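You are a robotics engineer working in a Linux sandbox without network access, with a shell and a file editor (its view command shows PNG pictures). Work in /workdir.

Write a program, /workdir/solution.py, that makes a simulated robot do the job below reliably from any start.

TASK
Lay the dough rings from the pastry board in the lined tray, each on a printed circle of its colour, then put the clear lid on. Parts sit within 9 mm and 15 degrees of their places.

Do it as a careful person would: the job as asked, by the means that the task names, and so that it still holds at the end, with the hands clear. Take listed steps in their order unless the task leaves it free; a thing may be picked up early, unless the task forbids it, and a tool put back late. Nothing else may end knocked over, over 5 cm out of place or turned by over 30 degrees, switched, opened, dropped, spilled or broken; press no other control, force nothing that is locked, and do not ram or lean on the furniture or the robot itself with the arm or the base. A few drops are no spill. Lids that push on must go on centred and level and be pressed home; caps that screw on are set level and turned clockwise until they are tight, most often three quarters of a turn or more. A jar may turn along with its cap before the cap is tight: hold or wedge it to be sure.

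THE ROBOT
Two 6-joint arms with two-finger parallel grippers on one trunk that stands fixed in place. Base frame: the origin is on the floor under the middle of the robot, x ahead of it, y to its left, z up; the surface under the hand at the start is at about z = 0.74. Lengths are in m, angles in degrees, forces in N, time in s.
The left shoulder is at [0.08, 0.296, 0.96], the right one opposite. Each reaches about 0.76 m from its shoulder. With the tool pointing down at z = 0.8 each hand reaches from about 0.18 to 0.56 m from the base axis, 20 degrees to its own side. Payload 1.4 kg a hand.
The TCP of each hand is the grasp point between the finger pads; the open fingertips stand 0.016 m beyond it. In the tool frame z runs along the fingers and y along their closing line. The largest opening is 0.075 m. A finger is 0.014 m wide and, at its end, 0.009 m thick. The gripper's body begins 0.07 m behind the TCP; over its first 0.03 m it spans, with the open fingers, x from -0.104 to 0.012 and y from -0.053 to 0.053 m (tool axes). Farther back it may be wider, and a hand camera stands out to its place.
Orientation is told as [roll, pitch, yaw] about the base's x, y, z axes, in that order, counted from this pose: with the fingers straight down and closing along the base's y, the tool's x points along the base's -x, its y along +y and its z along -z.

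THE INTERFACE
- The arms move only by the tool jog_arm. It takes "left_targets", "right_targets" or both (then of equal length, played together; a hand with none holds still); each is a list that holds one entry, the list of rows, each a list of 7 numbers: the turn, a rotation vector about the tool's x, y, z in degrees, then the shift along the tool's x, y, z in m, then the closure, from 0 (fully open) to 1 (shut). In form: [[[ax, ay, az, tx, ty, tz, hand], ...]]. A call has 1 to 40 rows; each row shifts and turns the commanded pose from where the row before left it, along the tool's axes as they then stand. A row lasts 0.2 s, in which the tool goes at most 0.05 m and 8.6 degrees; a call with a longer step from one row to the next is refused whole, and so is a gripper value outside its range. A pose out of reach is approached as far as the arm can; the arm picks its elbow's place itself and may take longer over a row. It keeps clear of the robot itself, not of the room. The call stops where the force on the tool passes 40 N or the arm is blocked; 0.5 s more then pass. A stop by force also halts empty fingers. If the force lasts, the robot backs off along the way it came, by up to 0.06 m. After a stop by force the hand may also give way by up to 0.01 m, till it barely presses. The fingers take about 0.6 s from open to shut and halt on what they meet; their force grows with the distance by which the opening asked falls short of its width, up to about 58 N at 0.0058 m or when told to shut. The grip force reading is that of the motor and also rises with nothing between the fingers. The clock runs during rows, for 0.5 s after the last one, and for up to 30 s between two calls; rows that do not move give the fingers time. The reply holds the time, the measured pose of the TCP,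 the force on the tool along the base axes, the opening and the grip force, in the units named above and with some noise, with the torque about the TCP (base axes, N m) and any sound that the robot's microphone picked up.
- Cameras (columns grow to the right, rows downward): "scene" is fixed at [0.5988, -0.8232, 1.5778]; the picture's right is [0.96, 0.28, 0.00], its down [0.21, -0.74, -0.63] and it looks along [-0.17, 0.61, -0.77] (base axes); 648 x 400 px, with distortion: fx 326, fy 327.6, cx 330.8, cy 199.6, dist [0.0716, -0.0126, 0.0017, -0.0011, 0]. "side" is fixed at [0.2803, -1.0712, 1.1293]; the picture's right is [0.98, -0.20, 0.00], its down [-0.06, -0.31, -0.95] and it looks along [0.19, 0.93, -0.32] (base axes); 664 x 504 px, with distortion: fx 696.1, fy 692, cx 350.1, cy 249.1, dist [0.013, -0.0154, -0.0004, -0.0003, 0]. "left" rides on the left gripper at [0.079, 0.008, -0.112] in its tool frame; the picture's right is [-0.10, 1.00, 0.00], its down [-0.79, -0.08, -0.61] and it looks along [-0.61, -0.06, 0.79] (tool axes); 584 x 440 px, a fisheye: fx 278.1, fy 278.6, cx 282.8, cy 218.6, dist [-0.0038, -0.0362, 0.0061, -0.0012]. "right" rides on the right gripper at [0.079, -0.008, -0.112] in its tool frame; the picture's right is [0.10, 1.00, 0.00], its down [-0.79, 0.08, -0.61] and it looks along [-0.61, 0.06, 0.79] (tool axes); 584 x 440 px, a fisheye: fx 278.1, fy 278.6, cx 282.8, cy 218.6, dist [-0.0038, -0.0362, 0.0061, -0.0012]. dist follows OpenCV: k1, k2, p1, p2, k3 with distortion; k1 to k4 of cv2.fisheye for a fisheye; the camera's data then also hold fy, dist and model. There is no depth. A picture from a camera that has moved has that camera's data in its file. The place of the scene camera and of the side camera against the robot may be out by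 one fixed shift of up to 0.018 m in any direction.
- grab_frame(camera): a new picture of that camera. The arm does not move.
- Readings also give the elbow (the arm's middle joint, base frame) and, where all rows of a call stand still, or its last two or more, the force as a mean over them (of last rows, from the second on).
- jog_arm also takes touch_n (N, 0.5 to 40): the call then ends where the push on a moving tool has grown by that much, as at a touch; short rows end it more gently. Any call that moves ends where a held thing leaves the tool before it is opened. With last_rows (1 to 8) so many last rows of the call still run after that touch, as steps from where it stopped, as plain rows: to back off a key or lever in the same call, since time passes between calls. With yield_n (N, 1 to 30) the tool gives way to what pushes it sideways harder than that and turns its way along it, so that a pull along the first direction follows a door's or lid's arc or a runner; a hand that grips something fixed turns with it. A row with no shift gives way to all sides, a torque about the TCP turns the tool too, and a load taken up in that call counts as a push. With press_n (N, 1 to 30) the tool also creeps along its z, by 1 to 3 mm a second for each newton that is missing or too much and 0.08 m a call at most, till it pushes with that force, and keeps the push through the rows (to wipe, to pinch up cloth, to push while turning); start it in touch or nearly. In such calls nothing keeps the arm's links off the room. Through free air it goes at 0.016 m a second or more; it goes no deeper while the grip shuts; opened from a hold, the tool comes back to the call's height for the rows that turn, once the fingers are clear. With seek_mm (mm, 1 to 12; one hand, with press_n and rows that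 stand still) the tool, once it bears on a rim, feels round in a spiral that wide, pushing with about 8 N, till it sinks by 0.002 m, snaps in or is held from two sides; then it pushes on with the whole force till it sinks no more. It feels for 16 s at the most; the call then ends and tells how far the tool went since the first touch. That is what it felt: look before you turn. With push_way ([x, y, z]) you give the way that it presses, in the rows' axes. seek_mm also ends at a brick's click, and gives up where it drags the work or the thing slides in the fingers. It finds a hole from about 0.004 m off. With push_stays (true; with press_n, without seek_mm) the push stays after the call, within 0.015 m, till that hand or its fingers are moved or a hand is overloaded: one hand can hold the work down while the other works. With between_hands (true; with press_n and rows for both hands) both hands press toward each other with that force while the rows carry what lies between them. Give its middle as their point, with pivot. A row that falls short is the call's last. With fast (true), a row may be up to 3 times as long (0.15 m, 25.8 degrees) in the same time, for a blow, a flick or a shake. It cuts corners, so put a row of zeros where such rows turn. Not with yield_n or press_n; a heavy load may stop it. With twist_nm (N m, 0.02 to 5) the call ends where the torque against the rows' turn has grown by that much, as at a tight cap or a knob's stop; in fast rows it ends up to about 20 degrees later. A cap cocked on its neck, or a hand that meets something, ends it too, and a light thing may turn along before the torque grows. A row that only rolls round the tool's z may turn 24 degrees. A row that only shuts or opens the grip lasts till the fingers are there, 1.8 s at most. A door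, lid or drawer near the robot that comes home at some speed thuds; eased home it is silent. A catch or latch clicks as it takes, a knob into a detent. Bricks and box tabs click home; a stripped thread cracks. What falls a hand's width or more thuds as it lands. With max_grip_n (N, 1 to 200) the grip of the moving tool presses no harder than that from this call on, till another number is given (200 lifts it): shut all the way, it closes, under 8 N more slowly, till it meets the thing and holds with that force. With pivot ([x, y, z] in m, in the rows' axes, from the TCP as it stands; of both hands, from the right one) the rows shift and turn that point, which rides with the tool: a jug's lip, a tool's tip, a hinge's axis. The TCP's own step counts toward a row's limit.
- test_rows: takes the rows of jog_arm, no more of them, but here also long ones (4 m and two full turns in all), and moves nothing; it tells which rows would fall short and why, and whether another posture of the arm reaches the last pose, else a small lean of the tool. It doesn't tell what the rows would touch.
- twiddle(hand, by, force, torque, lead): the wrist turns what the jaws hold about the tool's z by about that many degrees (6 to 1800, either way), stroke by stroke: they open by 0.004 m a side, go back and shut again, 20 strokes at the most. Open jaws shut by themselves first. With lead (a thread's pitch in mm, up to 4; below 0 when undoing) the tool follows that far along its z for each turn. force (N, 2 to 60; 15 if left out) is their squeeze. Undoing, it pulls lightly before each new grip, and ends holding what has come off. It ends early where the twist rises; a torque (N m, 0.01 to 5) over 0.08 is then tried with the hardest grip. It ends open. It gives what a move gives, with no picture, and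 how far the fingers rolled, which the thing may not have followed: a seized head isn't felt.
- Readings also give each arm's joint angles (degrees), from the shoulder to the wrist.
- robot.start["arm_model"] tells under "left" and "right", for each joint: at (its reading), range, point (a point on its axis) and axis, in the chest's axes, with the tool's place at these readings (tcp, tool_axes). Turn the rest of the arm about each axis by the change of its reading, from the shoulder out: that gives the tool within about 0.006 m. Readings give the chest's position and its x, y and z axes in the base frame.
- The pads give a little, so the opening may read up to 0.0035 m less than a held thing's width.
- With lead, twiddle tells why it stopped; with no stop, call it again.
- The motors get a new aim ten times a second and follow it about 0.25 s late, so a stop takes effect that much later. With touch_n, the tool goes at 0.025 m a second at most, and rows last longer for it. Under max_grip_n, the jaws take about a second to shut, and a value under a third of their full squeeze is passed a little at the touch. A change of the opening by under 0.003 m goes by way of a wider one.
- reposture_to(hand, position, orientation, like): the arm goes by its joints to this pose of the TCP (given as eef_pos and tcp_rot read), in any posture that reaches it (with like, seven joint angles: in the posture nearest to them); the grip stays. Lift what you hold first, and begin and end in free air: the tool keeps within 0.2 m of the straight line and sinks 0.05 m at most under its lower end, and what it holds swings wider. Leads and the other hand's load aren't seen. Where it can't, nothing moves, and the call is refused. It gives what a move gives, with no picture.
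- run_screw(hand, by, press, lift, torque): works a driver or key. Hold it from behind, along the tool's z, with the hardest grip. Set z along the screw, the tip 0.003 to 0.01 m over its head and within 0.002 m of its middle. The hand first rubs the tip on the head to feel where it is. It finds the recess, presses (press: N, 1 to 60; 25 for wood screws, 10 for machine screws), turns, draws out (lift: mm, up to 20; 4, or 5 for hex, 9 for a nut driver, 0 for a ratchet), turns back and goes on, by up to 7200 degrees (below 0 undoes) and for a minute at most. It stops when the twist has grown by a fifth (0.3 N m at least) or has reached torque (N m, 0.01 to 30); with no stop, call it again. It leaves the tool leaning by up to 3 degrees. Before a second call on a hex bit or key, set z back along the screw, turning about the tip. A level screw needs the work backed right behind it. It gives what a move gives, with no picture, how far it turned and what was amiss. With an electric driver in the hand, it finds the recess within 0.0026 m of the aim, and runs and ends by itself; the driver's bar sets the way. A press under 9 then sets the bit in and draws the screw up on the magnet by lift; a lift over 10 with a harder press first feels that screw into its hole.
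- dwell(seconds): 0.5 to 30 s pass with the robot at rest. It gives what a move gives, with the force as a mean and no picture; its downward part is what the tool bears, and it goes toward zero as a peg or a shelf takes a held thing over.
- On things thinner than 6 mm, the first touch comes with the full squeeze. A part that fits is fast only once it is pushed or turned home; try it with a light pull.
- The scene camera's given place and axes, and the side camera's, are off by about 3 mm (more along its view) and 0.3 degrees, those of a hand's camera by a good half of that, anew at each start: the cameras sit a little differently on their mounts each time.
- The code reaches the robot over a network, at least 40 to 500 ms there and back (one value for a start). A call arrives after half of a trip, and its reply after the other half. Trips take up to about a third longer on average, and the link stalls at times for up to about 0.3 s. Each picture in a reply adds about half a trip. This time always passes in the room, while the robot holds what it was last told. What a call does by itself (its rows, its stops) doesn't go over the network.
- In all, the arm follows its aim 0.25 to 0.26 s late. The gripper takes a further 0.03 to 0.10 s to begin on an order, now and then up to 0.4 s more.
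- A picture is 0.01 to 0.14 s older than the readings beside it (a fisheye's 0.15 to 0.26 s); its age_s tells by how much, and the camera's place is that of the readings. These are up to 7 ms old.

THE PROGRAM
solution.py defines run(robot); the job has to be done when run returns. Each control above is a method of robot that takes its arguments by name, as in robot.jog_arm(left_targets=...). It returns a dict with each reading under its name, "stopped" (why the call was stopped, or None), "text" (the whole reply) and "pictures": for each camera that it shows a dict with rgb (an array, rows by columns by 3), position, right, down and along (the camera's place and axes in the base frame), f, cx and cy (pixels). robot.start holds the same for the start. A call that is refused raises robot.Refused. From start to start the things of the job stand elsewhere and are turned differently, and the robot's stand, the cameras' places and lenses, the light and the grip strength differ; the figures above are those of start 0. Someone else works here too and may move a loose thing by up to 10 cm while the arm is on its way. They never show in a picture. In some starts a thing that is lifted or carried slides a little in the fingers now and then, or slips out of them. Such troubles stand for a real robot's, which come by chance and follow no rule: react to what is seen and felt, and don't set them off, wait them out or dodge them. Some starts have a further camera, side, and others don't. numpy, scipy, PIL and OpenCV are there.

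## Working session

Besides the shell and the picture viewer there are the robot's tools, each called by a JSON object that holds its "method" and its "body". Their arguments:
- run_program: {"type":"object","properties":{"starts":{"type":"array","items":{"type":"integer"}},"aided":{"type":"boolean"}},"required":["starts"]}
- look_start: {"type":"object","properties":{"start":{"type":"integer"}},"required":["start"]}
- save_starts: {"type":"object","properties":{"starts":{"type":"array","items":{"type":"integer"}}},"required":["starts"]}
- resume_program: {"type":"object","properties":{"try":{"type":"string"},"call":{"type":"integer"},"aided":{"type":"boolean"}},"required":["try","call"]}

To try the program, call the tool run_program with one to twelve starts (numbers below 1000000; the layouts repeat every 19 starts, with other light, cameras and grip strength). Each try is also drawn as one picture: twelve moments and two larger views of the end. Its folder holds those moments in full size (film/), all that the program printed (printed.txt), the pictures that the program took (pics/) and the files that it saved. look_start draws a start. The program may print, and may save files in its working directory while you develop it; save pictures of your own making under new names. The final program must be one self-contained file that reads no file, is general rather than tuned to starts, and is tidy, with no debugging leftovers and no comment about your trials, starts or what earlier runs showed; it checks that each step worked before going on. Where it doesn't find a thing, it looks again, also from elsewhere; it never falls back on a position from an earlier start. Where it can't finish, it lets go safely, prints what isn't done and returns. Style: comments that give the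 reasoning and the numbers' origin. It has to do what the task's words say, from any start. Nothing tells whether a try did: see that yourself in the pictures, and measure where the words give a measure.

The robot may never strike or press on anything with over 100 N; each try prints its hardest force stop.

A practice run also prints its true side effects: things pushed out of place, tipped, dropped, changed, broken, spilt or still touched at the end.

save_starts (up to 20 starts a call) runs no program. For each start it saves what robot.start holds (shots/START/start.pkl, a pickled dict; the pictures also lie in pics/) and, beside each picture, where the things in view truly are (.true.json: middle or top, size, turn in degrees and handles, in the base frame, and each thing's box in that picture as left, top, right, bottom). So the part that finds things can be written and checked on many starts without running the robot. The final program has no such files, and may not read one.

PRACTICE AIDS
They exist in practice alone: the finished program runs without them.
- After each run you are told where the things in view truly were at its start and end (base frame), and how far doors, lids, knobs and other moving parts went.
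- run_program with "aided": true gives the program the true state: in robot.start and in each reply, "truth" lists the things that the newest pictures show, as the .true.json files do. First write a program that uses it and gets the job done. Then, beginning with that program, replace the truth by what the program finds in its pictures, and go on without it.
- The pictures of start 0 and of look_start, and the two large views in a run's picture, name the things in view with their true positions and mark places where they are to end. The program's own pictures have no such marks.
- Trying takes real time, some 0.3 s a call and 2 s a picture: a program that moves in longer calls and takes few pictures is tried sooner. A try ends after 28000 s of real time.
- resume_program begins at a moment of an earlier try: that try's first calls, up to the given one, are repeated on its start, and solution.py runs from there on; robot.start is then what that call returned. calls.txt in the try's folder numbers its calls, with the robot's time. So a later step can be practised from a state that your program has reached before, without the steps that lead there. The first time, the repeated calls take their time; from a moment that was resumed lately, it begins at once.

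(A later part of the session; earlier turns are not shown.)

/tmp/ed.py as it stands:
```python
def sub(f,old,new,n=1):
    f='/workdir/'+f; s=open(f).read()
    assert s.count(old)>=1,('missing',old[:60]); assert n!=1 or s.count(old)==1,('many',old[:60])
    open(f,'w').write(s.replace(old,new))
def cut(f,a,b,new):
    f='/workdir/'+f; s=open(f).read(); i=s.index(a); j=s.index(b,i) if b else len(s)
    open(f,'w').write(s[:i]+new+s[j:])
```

{"method": "run_program", "body": {"starts": [112,131,150,109,110,105,104,95,96,100,103,98], "aided": true}}

```text
start 112: the program ran to its end; ended at 1020 s after 444 calls; force stops 0; side effects: none; picture: runs/018_start112/film.png
truly, at the start (base frame, m): lined tray middle [0.385, -0.182, 0.761], turned -85.0 degrees; plain dough ring middle [0.237, 0.273, 0.757], turned 90.0 degrees; plain dough ring middle [0.29, 0.035, 0.757], turned 177.0 degrees; plain dough ring middle [0.357, 0.401, 0.748], turned 62.0 degrees; plain dough ring middle [0.265, 0.375, 0.748], turned -16.0 degrees; plain dough ring middle [0.453, 0.129, 0.757], turned -52.0 degrees; cocoa dough ring middle [0.308, 0.273, 0.757], turned -2.0 degrees; cocoa dough ring middle [0.381, 0.056, 0.757], turned 107.0 degrees; cocoa dough ring middle [0.189, 0.191, 0.755], turned -91.0 degrees; cocoa dough ring middle [0.309, 0.128, 0.757], turned 132.0 degrees; cocoa dough ring middle [0.46, 0.322, 0.755], turned 86.0 degrees; pandan dough ring middle [0.189, 0.116, 0.755], turned 128.0 degrees; pandan dough ring middle [0.669, 0.044, 0.748], turned 13.0 degrees; pandan dough ring middle [0.421, 0.238, 0.757], turned 33.0 degrees; pandan dough ring middle [0.309, 0.201, 0.757], turned 65.0 degrees; pandan dough ring middle [0.381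, 0.129, 0.757], turned 40.0 degrees
truly, at the end (base frame, m): lined tray middle [0.386, -0.176, 0.761], turned -87.0 degrees; plain dough ring middle [0.265, -0.118, 0.752], turned 62.0 degrees; plain dough ring middle [0.441, -0.108, 0.752], turned 158.0 degrees; plain dough ring middle [0.382, -0.113, 0.752], turned 15.0 degrees; plain dough ring middle [0.321, -0.115, 0.752], turned 157.0 degrees; plain dough ring middle [0.5, -0.106, 0.752], turned -54.0 degrees; cocoa dough ring middle [0.327, -0.183, 0.752], turned -4.0 degrees; cocoa dough ring middle [0.504, -0.169, 0.752], turned 74.0 degrees; cocoa dough ring middle [0.269, -0.184, 0.752], turned -142.0 degrees; cocoa dough ring middle [0.443, -0.173, 0.752], turned 100.0 degrees; cocoa dough ring middle [0.386, -0.179, 0.752], turned 48.0 degrees; pandan dough ring middle [0.275, -0.248, 0.752], turned 90.0 degrees; pandan dough ring middle [0.329, -0.245, 0.752], turned 10.0 degrees; pandan dough ring middle [0.388, -0.237, 0.752], turned -69.0 degrees; pandan dough ring middle [0.447, -0.235, 0.752], turned -2.0 degrees; pandan dough ring middle [0.507, -0.234, 0.752], turned 29.0 degrees
338 Setback: the left arm stopped: stopped in row 10 (left hand): the held thing left the tool; the commanded pose is now t
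942 Setback: a ring is not where it was
The rings lie on their circles and the lid is on.
TRUE n 15 worst 3.9 mean 2.0 tray [1. 6.]

start 131: the program ran to its end; ended at 835 s after 430 calls; force stops 0; side effects: none; picture: runs/018_start131/film.png
truly, at the start (base frame, m): lined tray middle [0.385, -0.182, 0.761], turned -85.0 degrees; plain dough ring middle [0.237, 0.273, 0.757], turned 90.0 degrees; plain dough ring middle [0.29, 0.035, 0.757], turned 177.0 degrees; plain dough ring middle [0.357, 0.401, 0.748], turned 62.0 degrees; plain dough ring middle [0.265, 0.375, 0.748], turned -16.0 degrees; plain dough ring middle [0.453, 0.129, 0.757], turned -52.0 degrees; cocoa dough ring middle [0.308, 0.273, 0.757], turned -2.0 degrees; cocoa dough ring middle [0.381, 0.056, 0.757], turned 107.0 degrees; cocoa dough ring middle [0.189, 0.191, 0.755], turned -91.0 degrees; cocoa dough ring middle [0.309, 0.128, 0.757], turned 132.0 degrees; cocoa dough ring middle [0.461, 0.322, 0.755], turned 86.0 degrees; pandan dough ring middle [0.189, 0.116, 0.755], turned 128.0 degrees; pandan dough ring middle [0.669, 0.044, 0.748], turned 13.0 degrees; pandan dough ring middle [0.421, 0.238, 0.757], turned 33.0 degrees; pandan dough ring middle [0.309, 0.201, 0.757], turned 65.0 degrees; pandan dough ring middle [0.381, 0.129, 0.757], turned 40.0 degrees
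truly, at the end (base frame, m): lined tray middle [0.385, -0.182, 0.761], turned -85.0 degrees; plain dough ring middle [0.322, -0.124, 0.752], turned 132.0 degrees; plain dough ring middle [0.437, -0.113, 0.752], turned 159.0 degrees; plain dough ring middle [0.266, -0.127, 0.752], turned -62.0 degrees; plain dough ring middle [0.38, -0.121, 0.752], turned -123.0 degrees; plain dough ring middle [0.497, -0.107, 0.752], turned -52.0 degrees; cocoa dough ring middle [0.386, -0.185, 0.752], turned 1.0 degrees; cocoa dough ring middle [0.504, -0.172, 0.752], turned 76.0 degrees; cocoa dough ring middle [0.269, -0.192, 0.752], turned -158.0 degrees; cocoa dough ring middle [0.444, -0.176, 0.752], turned 102.0 degrees; cocoa dough ring middle [0.329, -0.192, 0.752], turned 45.0 degrees; pandan dough ring middle [0.277, -0.257, 0.752], turned 87.0 degrees; pandan dough ring middle [0.334, -0.253, 0.752], turned 93.0 degrees; pandan dough ring middle [0.387, -0.247, 0.752], turned -5.0 degrees; pandan dough ring middle [0.45, -0.241, 0.752], turned 34.0 degrees; pandan dough ring middle [0.508, -0.236, 0.752], turned 31.0 degrees
242 Setback: the left arm stopped: stopped in row 5 (left hand): the held thing left the tool; the commanded pose is now th
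256 Setback: a ring is not where it was
359 Setback: the fingers don't get down beside a ring
The rings lie on their circles and the lid is on.
TRUE n 15 worst 5.5 mean 2.3 tray [0. 0.]

start 150: the program ran to its end; ended at 885 s after 400 calls; force stops 0; side effects: none; picture: runs/018_start150/film.png
truly, at the start (base frame, m): lined tray middle [0.385, -0.182, 0.761], turned -85.0 degrees; plain dough ring middle [0.237, 0.273, 0.757], turned 90.0 degrees; plain dough ring middle [0.29, 0.035, 0.757], turned 177.0 degrees; plain dough ring middle [0.357, 0.401, 0.748], turned 62.0 degrees; plain dough ring middle [0.265, 0.375, 0.748], turned -16.0 degrees; plain dough ring middle [0.453, 0.129, 0.757], turned -52.0 degrees; cocoa dough ring middle [0.308, 0.273, 0.757], turned -2.0 degrees; cocoa dough ring middle [0.381, 0.056, 0.757], turned 107.0 degrees; cocoa dough ring middle [0.189, 0.191, 0.755], turned -91.0 degrees; cocoa dough ring middle [0.309, 0.128, 0.757], turned 132.0 degrees; cocoa dough ring middle [0.46, 0.322, 0.755], turned 86.0 degrees; pandan dough ring middle [0.189, 0.116, 0.755], turned 128.0 degrees; pandan dough ring middle [0.669, 0.044, 0.748], turned 13.0 degrees; pandan dough ring middle [0.421, 0.238, 0.757], turned 33.0 degrees; pandan dough ring middle [0.309, 0.201, 0.757], turned 65.0 degrees; pandan dough ring middle [0.381, 0.129, 0.757], turned 40.0 degrees
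truly, at the end (base frame, m): lined tray middle [0.384, -0.18, 0.761], turned -86.0 degrees; plain dough ring middle [0.263, -0.128, 0.752], turned 104.0 degrees; plain dough ring middle [0.436, -0.112, 0.752], turned -176.0 degrees; plain dough ring middle [0.377, -0.115, 0.752], turned 9.0 degrees; plain dough ring middle [0.321, -0.119, 0.752], turned -124.0 degrees; plain dough ring middle [0.493, -0.108, 0.752], turned -67.0 degrees; cocoa dough ring middle [0.325, -0.184, 0.752], turned -14.0 degrees; cocoa dough ring middle [0.501, -0.171, 0.752], turned 74.0 degrees; cocoa dough ring middle [0.267, -0.189, 0.752], turned -153.0 degrees; cocoa dough ring middle [0.443, -0.176, 0.752], turned 101.0 degrees; cocoa dough ring middle [0.388, -0.182, 0.752], turned 42.0 degrees; pandan dough ring middle [0.332, -0.247, 0.752], turned 94.0 degrees; pandan dough ring middle [0.272, -0.253, 0.752], turned -3.0 degrees; pandan dough ring middle [0.388, -0.243, 0.752], turned -74.0 degrees; pandan dough ring middle [0.447, -0.239, 0.752], turned 15.0 degrees; pandan dough ring middle [0.501, -0.235, 0.752], turned 36.0 degrees
481 Setback: the left arm stopped: left hand out of reach, approached as far as the arm can
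The rings lie on their circles and the lid is on.
TRUE n 15 worst 4.7 mean 2.0 tray [-1.  2.]

start 109: the program ran to its end; ended at 830 s after 405 calls; force stops 0; side effects: none; picture: runs/018_start109/film.png
truly, at the start (base frame, m): lined tray middle [0.443, -0.196, 0.761], turned -89.0 degrees; plain dough ring middle [0.27, 0.336, 0.748], turned -13.0 degrees; plain dough ring middle [0.359, 0.007, 0.757], turned -161.0 degrees; plain dough ring middle [0.431, 0.151, 0.757], turned -27.0 degrees; plain dough ring middle [0.229, 0.126, 0.753], turned -6.0 degrees; plain dough ring middle [0.556, 0.31, 0.748], turned 80.0 degrees; cocoa dough ring middle [0.358, 0.223, 0.757], turned -2.0 degrees; cocoa dough ring middle [0.431, 0.006, 0.757], turned 107.0 degrees; cocoa dough ring middle [0.528, 0.048, 0.757], turned 62.0 degrees; cocoa dough ring middle [0.359, 0.078, 0.757], turned 132.0 degrees; cocoa dough ring middle [0.504, 0.223, 0.757], turned 174.0 degrees; pandan dough ring middle [0.287, 0.007, 0.757], turned -69.0 degrees; pandan dough ring middle [0.431, 0.224, 0.757], turned -94.0 degrees; pandan dough ring middle [0.503, 0.152, 0.757], turned -119.0 degrees; pandan dough ring middle [0.38, 0.351, 0.748], turned -42.0 degrees; pandan dough ring middle [0.705, 0.049, 0.748], turned -50.0 degrees
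truly, at the end (base frame, m): lined tray middle [0.443, -0.196, 0.761], turned -89.0 degrees; plain dough ring middle [0.385, -0.135, 0.752], turned -142.0 degrees; plain dough ring middle [0.561, -0.128, 0.752], turned -163.0 degrees; plain dough ring middle [0.501, -0.13, 0.752], turned -26.0 degrees; plain dough ring middle [0.322, -0.132, 0.752], turned -49.0 degrees; plain dough ring middle [0.442, -0.132, 0.752], turned 24.0 degrees; cocoa dough ring middle [0.386, -0.197, 0.752], turned -27.0 degrees; cocoa dough ring middle [0.56, -0.194, 0.752], turned 80.0 degrees; cocoa dough ring middle [0.444, -0.195, 0.752], turned 42.0 degrees; cocoa dough ring middle [0.504, -0.194, 0.752], turned 94.0 degrees; cocoa dough ring middle [0.327, -0.198, 0.752], turned 109.0 degrees; pandan dough ring middle [0.561, -0.256, 0.752], turned -85.0 degrees; pandan dough ring middle [0.444, -0.259, 0.752], turned -131.0 degrees; pandan dough ring middle [0.503, -0.259, 0.752], turned 153.0 degrees; pandan dough ring middle [0.326, -0.263, 0.752], turned -61.0 degrees; pandan dough ring middle [0.385, -0.259, 0.752], turned -76.0 degrees
615 Setback: the right arm stopped: right hand out of reach, approached as far as the arm can
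770 Setback: a ring is not where it was
The rings lie on their circles and the lid is on.
TRUE n 15 worst 3.1 mean 1.6 tray [0. 0.]

start 110: the program ran to its end; ended at 863 s after 385 calls; force stops 0; side effects: none; picture: runs/018_start110/film.png
truly, at the start (base frame, m): lined tray middle [0.432, -0.204, 0.761], turned -88.0 degrees; plain dough ring middle [0.329, 0.349, 0.748], turned 116.0 degrees; plain dough ring middle [0.359, 0.007, 0.757], turned -161.0 degrees; plain dough ring middle [0.462, 0.103, 0.757], turned 3.0 degrees; plain dough ring middle [0.287, 0.079, 0.757], turned -136.0 degrees; plain dough ring middle [0.675, 0.156, 0.748], turned -115.0 degrees; cocoa dough ring middle [0.358, 0.223, 0.757], turned -2.0 degrees; cocoa dough ring middle [0.488, -0.008, 0.757], turned -53.0 degrees; cocoa dough ring middle [0.232, 0.158, 0.754], turned 177.0 degrees; cocoa dough ring middle [0.614, 0.287, 0.748], turned 57.0 degrees; cocoa dough ring middle [0.513, 0.189, 0.757], turned 144.0 degrees; pandan dough ring middle [0.247, -0.005, 0.757], turned 136.0 degrees; pandan dough ring middle [0.243, 0.312, 0.748], turned -122.0 degrees; pandan dough ring middle [0.448, 0.329, 0.748], turned -98.0 degrees; pandan dough ring middle [0.359, 0.151, 0.757], turned 65.0 degrees; pandan dough ring middle [0.679, -0.057, 0.748], turned -112.0 degrees
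truly, at the end (base frame, m): lined tray middle [0.434, -0.204, 0.761], turned -88.0 degrees; plain dough ring middle [0.376, -0.141, 0.752], turned 63.0 degrees; plain dough ring middle [0.548, -0.134, 0.752], turned -164.0 degrees; plain dough ring middle [0.491, -0.138, 0.752], turned 20.0 degrees; plain dough ring middle [0.433, -0.141, 0.752], turned -165.0 degrees; plain dough ring middle [0.316, -0.145, 0.752], turned -144.0 degrees; cocoa dough ring middle [0.494, -0.202, 0.752], turned -62.0 degrees; cocoa dough ring middle [0.549, -0.2, 0.752], turned -83.0 degrees; cocoa dough ring middle [0.318, -0.209, 0.752], turned 166.0 degrees; cocoa dough ring middle [0.376, -0.208, 0.752], turned 13.0 degrees; cocoa dough ring middle [0.435, -0.204, 0.752], turned 108.0 degrees; pandan dough ring middle [0.497, -0.267, 0.752], turned 7.0 degrees; pandan dough ring middle [0.379, -0.27, 0.752], turned 123.0 degrees; pandan dough ring middle [0.436, -0.266, 0.752], turned -144.0 degrees; pandan dough ring middle [0.554, -0.264, 0.752], turned -42.0 degrees; pandan dough ring middle [0.318, -0.275, 0.752], turned -84.0 degrees
72 Setback: a ring is not where it was
The rings lie on their circles and the lid is on.
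TRUE n 15 worst 3.0 mean 1.8 tray [2. 0.]

start 105: the program ran to its end; ended at 773 s after 369 calls; force stops 0; side effects: none; picture: runs/018_start105/film.png
truly, at the start (base frame, m): lined tray middle [0.374, -0.149, 0.761], turned -92.0 degrees; plain dough ring middle [0.204, 0.297, 0.757], turned -162.0 degrees; plain dough ring middle [0.309, 0.057, 0.757], turned -161.0 degrees; plain dough ring middle [0.381, 0.201, 0.757], turned -27.0 degrees; plain dough ring middle [0.237, 0.129, 0.757], turned -136.0 degrees; plain dough ring middle [0.549, 0.176, 0.748], turned 104.0 degrees; cocoa dough ring middle [0.308, 0.273, 0.757], turned -2.0 degrees; cocoa dough ring middle [0.398, 0.033, 0.757], turned 21.0 degrees; cocoa dough ring middle [0.238, 0.201, 0.757], turned 157.0 degrees; cocoa dough ring middle [0.309, 0.128, 0.757], turned 132.0 degrees; cocoa dough ring middle [0.517, 0.397, 0.748], turned -145.0 degrees; pandan dough ring middle [0.237, 0.057, 0.757], turned -69.0 degrees; pandan dough ring middle [0.642, -0.035, 0.748], turned 2.0 degrees; pandan dough ring middle [0.453, 0.202, 0.757], turned -119.0 degrees; pandan dough ring middle [0.363, 0.369, 0.748], turned 62.0 degrees; pandan dough ring middle [0.381, 0.129, 0.757], turned 40.0 degrees
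truly, at the end (base frame, m): lined tray middle [0.377, -0.151, 0.761], turned -91.0 degrees; plain dough ring middle [0.26, -0.083, 0.752], turned 152.0 degrees; plain dough ring middle [0.379, -0.086, 0.752], turned -161.0 degrees; plain dough ring middle [0.437, -0.088, 0.752], turned -57.0 degrees; plain dough ring middle [0.317, -0.085, 0.752], turned 99.0 degrees; plain dough ring middle [0.494, -0.09, 0.752], turned 75.0 degrees; cocoa dough ring middle [0.318, -0.148, 0.752], turned 87.0 degrees; cocoa dough ring middle [0.492, -0.153, 0.752], turned -4.0 degrees; cocoa dough ring middle [0.257, -0.15, 0.752], turned 173.0 degrees; cocoa dough ring middle [0.378, -0.15, 0.752], turned 141.0 degrees; cocoa dough ring middle [0.436, -0.152, 0.752], turned 170.0 degrees; pandan dough ring middle [0.254, -0.213, 0.752], turned -37.0 degrees; pandan dough ring middle [0.321, -0.215, 0.752], turned 32.0 degrees; pandan dough ring middle [0.433, -0.214, 0.752], turned -133.0 degrees; pandan dough ring middle [0.375, -0.217, 0.752], turned 1.0 degrees; pandan dough ring middle [0.49, -0.217, 0.752], turned -61.0 degrees
The rings lie on their circles and the lid is on.
TRUE n 15 worst 4.5 mean 2.2 tray [ 3. -2.]

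start 104: the program ran to its end; ended at 878 s after 391 calls; force stops 0; side effects: none; picture: runs/018_start104/film.png
truly, at the start (base frame, m): lined tray middle [0.47, -0.195, 0.761], turned -90.0 degrees; plain dough ring middle [0.312, 0.196, 0.757], turned -68.0 degrees; plain dough ring middle [0.409, 0.007, 0.757], turned -161.0 degrees; plain dough ring middle [0.481, 0.151, 0.757], turned -27.0 degrees; plain dough ring middle [0.304, 0.089, 0.757], turned -36.0 degrees; plain dough ring middle [0.595, 0.001, 0.757], turned 170.0 degrees; cocoa dough ring middle [0.408, 0.223, 0.757], turned -2.0 degrees; cocoa dough ring middle [0.577, 0.1, 0.757], turned -98.0 degrees; cocoa dough ring middle [0.419, 0.318, 0.748], turned 95.0 degrees; cocoa dough ring middle [0.409, 0.078, 0.757], turned 132.0 degrees; cocoa dough ring middle [0.606, 0.269, 0.754], turned 131.0 degrees; pandan dough ring middle [0.312, -0.011, 0.757], turned 61.0 degrees; pandan dough ring middle [0.481, 0.223, 0.757], turned -94.0 degrees; pandan dough ring middle [0.732, 0.162, 0.748], turned 43.0 degrees; pandan dough ring middle [0.309, 0.358, 0.748], turned -63.0 degrees; pandan dough ring middle [0.687, 0.007, 0.748], turned 3.0 degrees
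truly, at the end (base frame, m): lined tray middle [0.467, -0.196, 0.761], turned -90.0 degrees; plain dough ring middle [0.409, -0.131, 0.752], turned -73.0 degrees; plain dough ring middle [0.585, -0.131, 0.752], turned -161.0 degrees; plain dough ring middle [0.466, -0.132, 0.752], turned -22.0 degrees; plain dough ring middle [0.529, -0.129, 0.752], turned -68.0 degrees; plain dough ring middle [0.35, -0.131, 0.752], turned 165.0 degrees; cocoa dough ring middle [0.525, -0.197, 0.752], turned -64.0 degrees; cocoa dough ring middle [0.467, -0.196, 0.752], turned -176.0 degrees; cocoa dough ring middle [0.409, -0.196, 0.752], turned 45.0 degrees; cocoa dough ring middle [0.584, -0.196, 0.752], turned 95.0 degrees; cocoa dough ring middle [0.35, -0.196, 0.752], turned 100.0 degrees; pandan dough ring middle [0.586, -0.261, 0.752], turned 50.0 degrees; pandan dough ring middle [0.527, -0.26, 0.752], turned -125.0 degrees; pandan dough ring middle [0.466, -0.263, 0.752], turned 13.0 degrees; pandan dough ring middle [0.35, -0.259, 0.752], turned -106.0 degrees; pandan dough ring middle [0.411, -0.257, 0.752], turned -117.0 degrees
The rings lie on their circles and the lid is on.
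TRUE n 15 worst 4.3 mean 1.5 tray [-3. -1.]

start 95: the program ran to its end; ended at 757 s after 352 calls; force stops 0; side effects: none; picture: runs/018_start95/film.png
truly, at the start (base frame, m): lined tray middle [0.454, -0.203, 0.761], turned -90.0 degrees; plain dough ring middle [0.267, 0.255, 0.757], turned -88.0 degrees; plain dough ring middle [0.417, -0.009, 0.757], turned 1.0 degrees; plain dough ring middle [0.344, 0.304, 0.748], turned 10.0 degrees; plain dough ring middle [0.287, 0.079, 0.757], turned -136.0 degrees; plain dough ring middle [0.636, -0.022, 0.748], turned 149.0 degrees; cocoa dough ring middle [0.358, 0.223, 0.757], turned -2.0 degrees; cocoa dough ring middle [0.502, -0.013, 0.757], turned -143.0 degrees; cocoa dough ring middle [0.288, 0.151, 0.757], turned 157.0 degrees; cocoa dough ring middle [0.359, 0.078, 0.757], turned 132.0 degrees; cocoa dough ring middle [0.436, 0.176, 0.757], turned -47.0 degrees; pandan dough ring middle [0.287, 0.007, 0.757], turned -69.0 degrees; pandan dough ring middle [0.478, 0.31, 0.748], turned -128.0 degrees; pandan dough ring middle [0.688, 0.164, 0.748], turned 67.0 degrees; pandan dough ring middle [0.666, 0.252, 0.748], turned 47.0 degrees; pandan dough ring middle [0.431, 0.079, 0.757], turned 40.0 degrees
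truly, at the end (base frame, m): lined tray middle [0.453, -0.202, 0.761], turned -90.0 degrees; plain dough ring middle [0.4, -0.136, 0.752], turned -81.0 degrees; plain dough ring middle [0.571, -0.136, 0.752], turned 3.0 degrees; plain dough ring middle [0.454, -0.138, 0.752], turned -100.0 degrees; plain dough ring middle [0.514, -0.137, 0.752], turned -134.0 degrees; plain dough ring middle [0.336, -0.139, 0.752], turned -176.0 degrees; cocoa dough ring middle [0.394, -0.201, 0.752], turned -32.0 degrees; cocoa dough ring middle [0.571, -0.202, 0.752], turned -166.0 degrees; cocoa dough ring middle [0.337, -0.201, 0.752], turned 120.0 degrees; cocoa dough ring middle [0.512, -0.202, 0.752], turned 98.0 degrees; cocoa dough ring middle [0.454, -0.203, 0.752], turned -90.0 degrees; pandan dough ring middle [0.51, -0.264, 0.752], turned -83.0 degrees; pandan dough ring middle [0.454, -0.265, 0.752], turned 144.0 degrees; pandan dough ring middle [0.336, -0.266, 0.752], turned 26.0 degrees; pandan dough ring middle [0.393, -0.266, 0.752], turned 4.0 degrees; pandan dough ring middle [0.569, -0.267, 0.752], turned 34.0 degrees
The rings lie on their circles and the lid is on.
TRUE n 15 worst 5.9 mean 1.7 tray [-1.  1.]

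start 96: the program ran to its end; ended at 926 s after 384 calls; force stops 0; side effects: none; picture: runs/018_start96/film.png
truly, at the start (base frame, m): lined tray middle [0.42, -0.195, 0.761], turned -90.0 degrees; plain dough ring middle [0.255, 0.316, 0.748], turned 143.0 degrees; plain dough ring middle [0.539, -0.019, 0.757], turned 179.0 degrees; plain dough ring middle [0.486, 0.353, 0.748], turned 172.0 degrees; plain dough ring middle [0.287, 0.079, 0.757], turned -136.0 degrees; plain dough ring middle [0.738, 0.142, 0.748], turned -10.0 degrees; cocoa dough ring middle [0.358, 0.223, 0.757], turned -2.0 degrees; cocoa dough ring middle [0.428, -0.026, 0.757], turned -84.0 degrees; cocoa dough ring middle [0.288, 0.151, 0.757], turned 157.0 degrees; cocoa dough ring middle [0.359, 0.078, 0.757], turned 132.0 degrees; cocoa dough ring middle [0.484, 0.235, 0.757], turned -129.0 degrees; pandan dough ring middle [0.287, 0.007, 0.757], turned -69.0 degrees; pandan dough ring middle [0.63, 0.085, 0.748], turned -124.0 degrees; pandan dough ring middle [0.49, 0.137, 0.757], turned 106.0 degrees; pandan dough ring middle [0.384, 0.335, 0.748], turned 164.0 degrees; pandan dough ring middle [0.463, 0.056, 0.757], turned -32.0 degrees
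truly, at the end (base frame, m): lined tray middle [0.43, -0.189, 0.761], turned -90.0 degrees; plain dough ring middle [0.371, -0.124, 0.752], turned 18.0 degrees; plain dough ring middle [0.545, -0.126, 0.752], turned 97.0 degrees; plain dough ring middle [0.485, -0.127, 0.752], turned 118.0 degrees; plain dough ring middle [0.426, -0.125, 0.752], turned -128.0 degrees; plain dough ring middle [0.314, -0.124, 0.752], turned -28.0 degrees; cocoa dough ring middle [0.371, -0.19, 0.752], turned -75.0 degrees; cocoa dough ring middle [0.488, -0.189, 0.752], turned -119.0 degrees; cocoa dough ring middle [0.43, -0.189, 0.752], turned 117.0 degrees; cocoa dough ring middle [0.547, -0.191, 0.752], turned 92.0 degrees; cocoa dough ring middle [0.312, -0.188, 0.752], turned -153.0 degrees; pandan dough ring middle [0.486, -0.252, 0.752], turned -87.0 degrees; pandan dough ring middle [0.315, -0.25, 0.752], turned -158.0 degrees; pandan dough ring middle [0.43, -0.254, 0.752], turned 111.0 degrees; pandan dough ring middle [0.372, -0.252, 0.752], turned 111.0 degrees; pandan dough ring middle [0.546, -0.255, 0.752], turned -33.0 degrees
477 Setback: the left arm stopped: stopped in row 20 (left hand): the held thing left the tool; the commanded pose is now t
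The rings lie on their circles and the lid is on.
TRUE n 15 worst 4.4 mean 2.0 tray [10.  6.]

start 100: the program ran to its end; ended at 758 s after 380 calls; force stops 0; side effects: none; picture: runs/018_start100/film.png
truly, at the start (base frame, m): lined tray middle [0.496, -0.205, 0.761], turned -88.0 degrees; plain dough ring middle [0.332, 0.312, 0.748], turned -160.0 degrees; plain dough ring middle [0.415, 0.001, 0.757], turned -159.0 degrees; plain dough ring middle [0.504, 0.108, 0.757], turned -9.0 degrees; plain dough ring middle [0.341, 0.071, 0.757], turned -134.0 degrees; plain dough ring middle [0.692, 0.039, 0.748], turned 152.0 degrees; cocoa dough ring middle [0.409, 0.218, 0.757], turned 0.0 degrees; cocoa dough ring middle [0.487, 0.003, 0.757], turned 109.0 degrees; cocoa dough ring middle [0.301, 0.173, 0.757], turned 113.0 degrees; cocoa dough ring middle [0.415, 0.327, 0.748], turned 1.0 degrees; cocoa dough ring middle [0.615, 0.324, 0.748], turned -79.0 degrees; pandan dough ring middle [0.343, 0.0, 0.757], turned -67.0 degrees; pandan dough ring middle [0.482, 0.22, 0.757], turned -92.0 degrees; pandan dough ring middle [0.676, 0.147, 0.748], turned -4.0 degrees; pandan dough ring middle [0.431, 0.105, 0.757], turned -92.0 degrees; pandan dough ring middle [0.566, -0.018, 0.757], turned 26.0 degrees
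truly, at the end (base frame, m): lined tray middle [0.497, -0.203, 0.761], turned -88.0 degrees; plain dough ring middle [0.44, -0.141, 0.752], turned 122.0 degrees; plain dough ring middle [0.553, -0.135, 0.752], turned -153.0 degrees; plain dough ring middle [0.496, -0.14, 0.752], turned 3.0 degrees; plain dough ring middle [0.612, -0.136, 0.752], turned -141.0 degrees; plain dough ring middle [0.375, -0.144, 0.752], turned 132.0 degrees; cocoa dough ring middle [0.498, -0.204, 0.752], turned -57.0 degrees; cocoa dough ring middle [0.615, -0.2, 0.752], turned 59.0 degrees; cocoa dough ring middle [0.554, -0.202, 0.752], turned 55.0 degrees; cocoa dough ring middle [0.438, -0.206, 0.752], turned -49.0 degrees; cocoa dough ring middle [0.38, -0.209, 0.752], turned -104.0 degrees; pandan dough ring middle [0.618, -0.264, 0.752], turned -152.0 degrees; pandan dough ring middle [0.443, -0.267, 0.752], turned -123.0 degrees; pandan dough ring middle [0.381, -0.27, 0.752], turned -37.0 degrees; pandan dough ring middle [0.556, -0.265, 0.752], turned -89.0 degrees; pandan dough ring middle [0.498, -0.267, 0.752], turned 48.0 degrees
The rings lie on their circles and the lid is on.
TRUE n 15 worst 3.9 mean 1.9 tray [1. 2.]

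start 103: the program ran to its end; ended at 836 s after 387 calls; force stops 0; side effects: none; picture: runs/018_start103/film.png
truly, at the start (base frame, m): lined tray middle [0.47, -0.195, 0.761], turned -90.0 degrees; plain dough ring middle [0.337, 0.223, 0.757], turned 90.0 degrees; plain dough ring middle [0.409, 0.007, 0.757], turned -161.0 degrees; plain dough ring middle [0.481, 0.151, 0.757], turned -27.0 degrees; plain dough ring middle [0.337, 0.079, 0.757], turned -136.0 degrees; plain dough ring middle [0.513, -0.002, 0.757], turned 55.0 degrees; cocoa dough ring middle [0.408, 0.223, 0.757], turned -2.0 degrees; cocoa dough ring middle [0.688, -0.006, 0.748], turned 166.0 degrees; cocoa dough ring middle [0.338, 0.151, 0.757], turned 157.0 degrees; cocoa dough ring middle [0.409, 0.078, 0.757], turned 132.0 degrees; cocoa dough ring middle [0.701, 0.107, 0.748], turned 105.0 degrees; pandan dough ring middle [0.337, 0.007, 0.757], turned -69.0 degrees; pandan dough ring middle [0.484, 0.356, 0.748], turned -132.0 degrees; pandan dough ring middle [0.61, 0.171, 0.753], turned 1.0 degrees; pandan dough ring middle [0.397, 0.37, 0.748], turned 127.0 degrees; pandan dough ring middle [0.599, 0.351, 0.748], turned 108.0 degrees
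truly, at the end (base frame, m): lined tray middle [0.47, -0.195, 0.761], turned -90.0 degrees; plain dough ring middle [0.413, -0.131, 0.752], turned 60.0 degrees; plain dough ring middle [0.588, -0.131, 0.752], turned -162.0 degrees; plain dough ring middle [0.354, -0.129, 0.752], turned -32.0 degrees; plain dough ring middle [0.469, -0.131, 0.752], turned -151.0 degrees; plain dough ring middle [0.53, -0.131, 0.752], turned 72.0 degrees; cocoa dough ring middle [0.471, -0.196, 0.752], turned -123.0 degrees; cocoa dough ring middle [0.413, -0.193, 0.752], turned 152.0 degrees; cocoa dough ring middle [0.527, -0.194, 0.752], turned 97.0 degrees; cocoa dough ring middle [0.589, -0.196, 0.752], turned 95.0 degrees; cocoa dough ring middle [0.354, -0.195, 0.752], turned 61.0 degrees; pandan dough ring middle [0.586, -0.26, 0.752], turned -73.0 degrees; pandan dough ring middle [0.528, -0.258, 0.752], turned 172.0 degrees; pandan dough ring middle [0.351, -0.26, 0.752], turned -56.0 degrees; pandan dough ring middle [0.47, -0.258, 0.752], turned 75.0 degrees; pandan dough ring middle [0.412, -0.26, 0.752], turned 55.0 degrees
The rings lie on their circles and the lid is on.
TRUE n 15 worst 2.6 mean 1.6 tray [0. 0.]

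start 98: the program ran to its end; ended at 1015 s after 400 calls; force stops 0; side effects: none; picture: runs/018_start98/film.png
truly, at the start (base frame, m): lined tray middle [0.509, -0.189, 0.761], turned -91.0 degrees; plain dough ring middle [0.337, 0.223, 0.757], turned 90.0 degrees; plain dough ring middle [0.409, 0.007, 0.757], turned -161.0 degrees; plain dough ring middle [0.498, 0.213, 0.757], turned -106.0 degrees; plain dough ring middle [0.337, 0.079, 0.757], turned -136.0 degrees; plain dough ring middle [0.609, 0.119, 0.753], turned -118.0 degrees; cocoa dough ring middle [0.411, 0.31, 0.748], turned -173.0 degrees; cocoa dough ring middle [0.74, 0.121, 0.748], turned 151.0 degrees; cocoa dough ring middle [0.338, 0.151, 0.757], turned 157.0 degrees; cocoa dough ring middle [0.409, 0.078, 0.757], turned 132.0 degrees; cocoa dough ring middle [0.33, 0.304, 0.748], turned -156.0 degrees; pandan dough ring middle [0.337, 0.007, 0.757], turned -69.0 degrees; pandan dough ring middle [0.505, 0.323, 0.748], turned -74.0 degrees; pandan dough ring middle [0.661, 0.011, 0.748], turned 108.0 degrees; pandan dough ring middle [0.63, 0.313, 0.748], turned -13.0 degrees; pandan dough ring middle [0.497, 0.012, 0.757], turned 168.0 degrees
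truly, at the end (base frame, m): lined tray middle [0.51, -0.189, 0.761], turned -91.0 degrees; plain dough ring middle [0.395, -0.122, 0.752], turned 65.0 degrees; plain dough ring middle [0.627, -0.125, 0.752], turned -162.0 degrees; plain dough ring middle [0.454, -0.123, 0.752], turned -143.0 degrees; plain dough ring middle [0.571, -0.125, 0.752], turned -160.0 degrees; plain dough ring middle [0.514, -0.122, 0.752], turned -150.0 degrees; cocoa dough ring middle [0.51, -0.188, 0.752], turned 128.0 degrees; cocoa dough ring middle [0.39, -0.186, 0.752], turned 126.0 degrees; cocoa dough ring middle [0.569, -0.189, 0.752], turned 113.0 degrees; cocoa dough ring middle [0.627, -0.191, 0.752], turned 95.0 degrees; cocoa dough ring middle [0.451, -0.187, 0.752], turned 93.0 degrees; pandan dough ring middle [0.623, -0.255, 0.752], turned -76.0 degrees; pandan dough ring middle [0.508, -0.253, 0.752], turned -118.0 degrees; pandan dough ring middle [0.392, -0.25, 0.752], turned 129.0 degrees; pandan dough ring middle [0.449, -0.25, 0.752], turned -59.0 degrees; pandan dough ring middle [0.568, -0.253, 0.752], turned 180.0 degrees
121 Setback: a ring is not where it was
The rings lie on their circles and the lid is on.
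TRUE n 15 worst 4.0 mean 1.8 tray [1. 0.]
```

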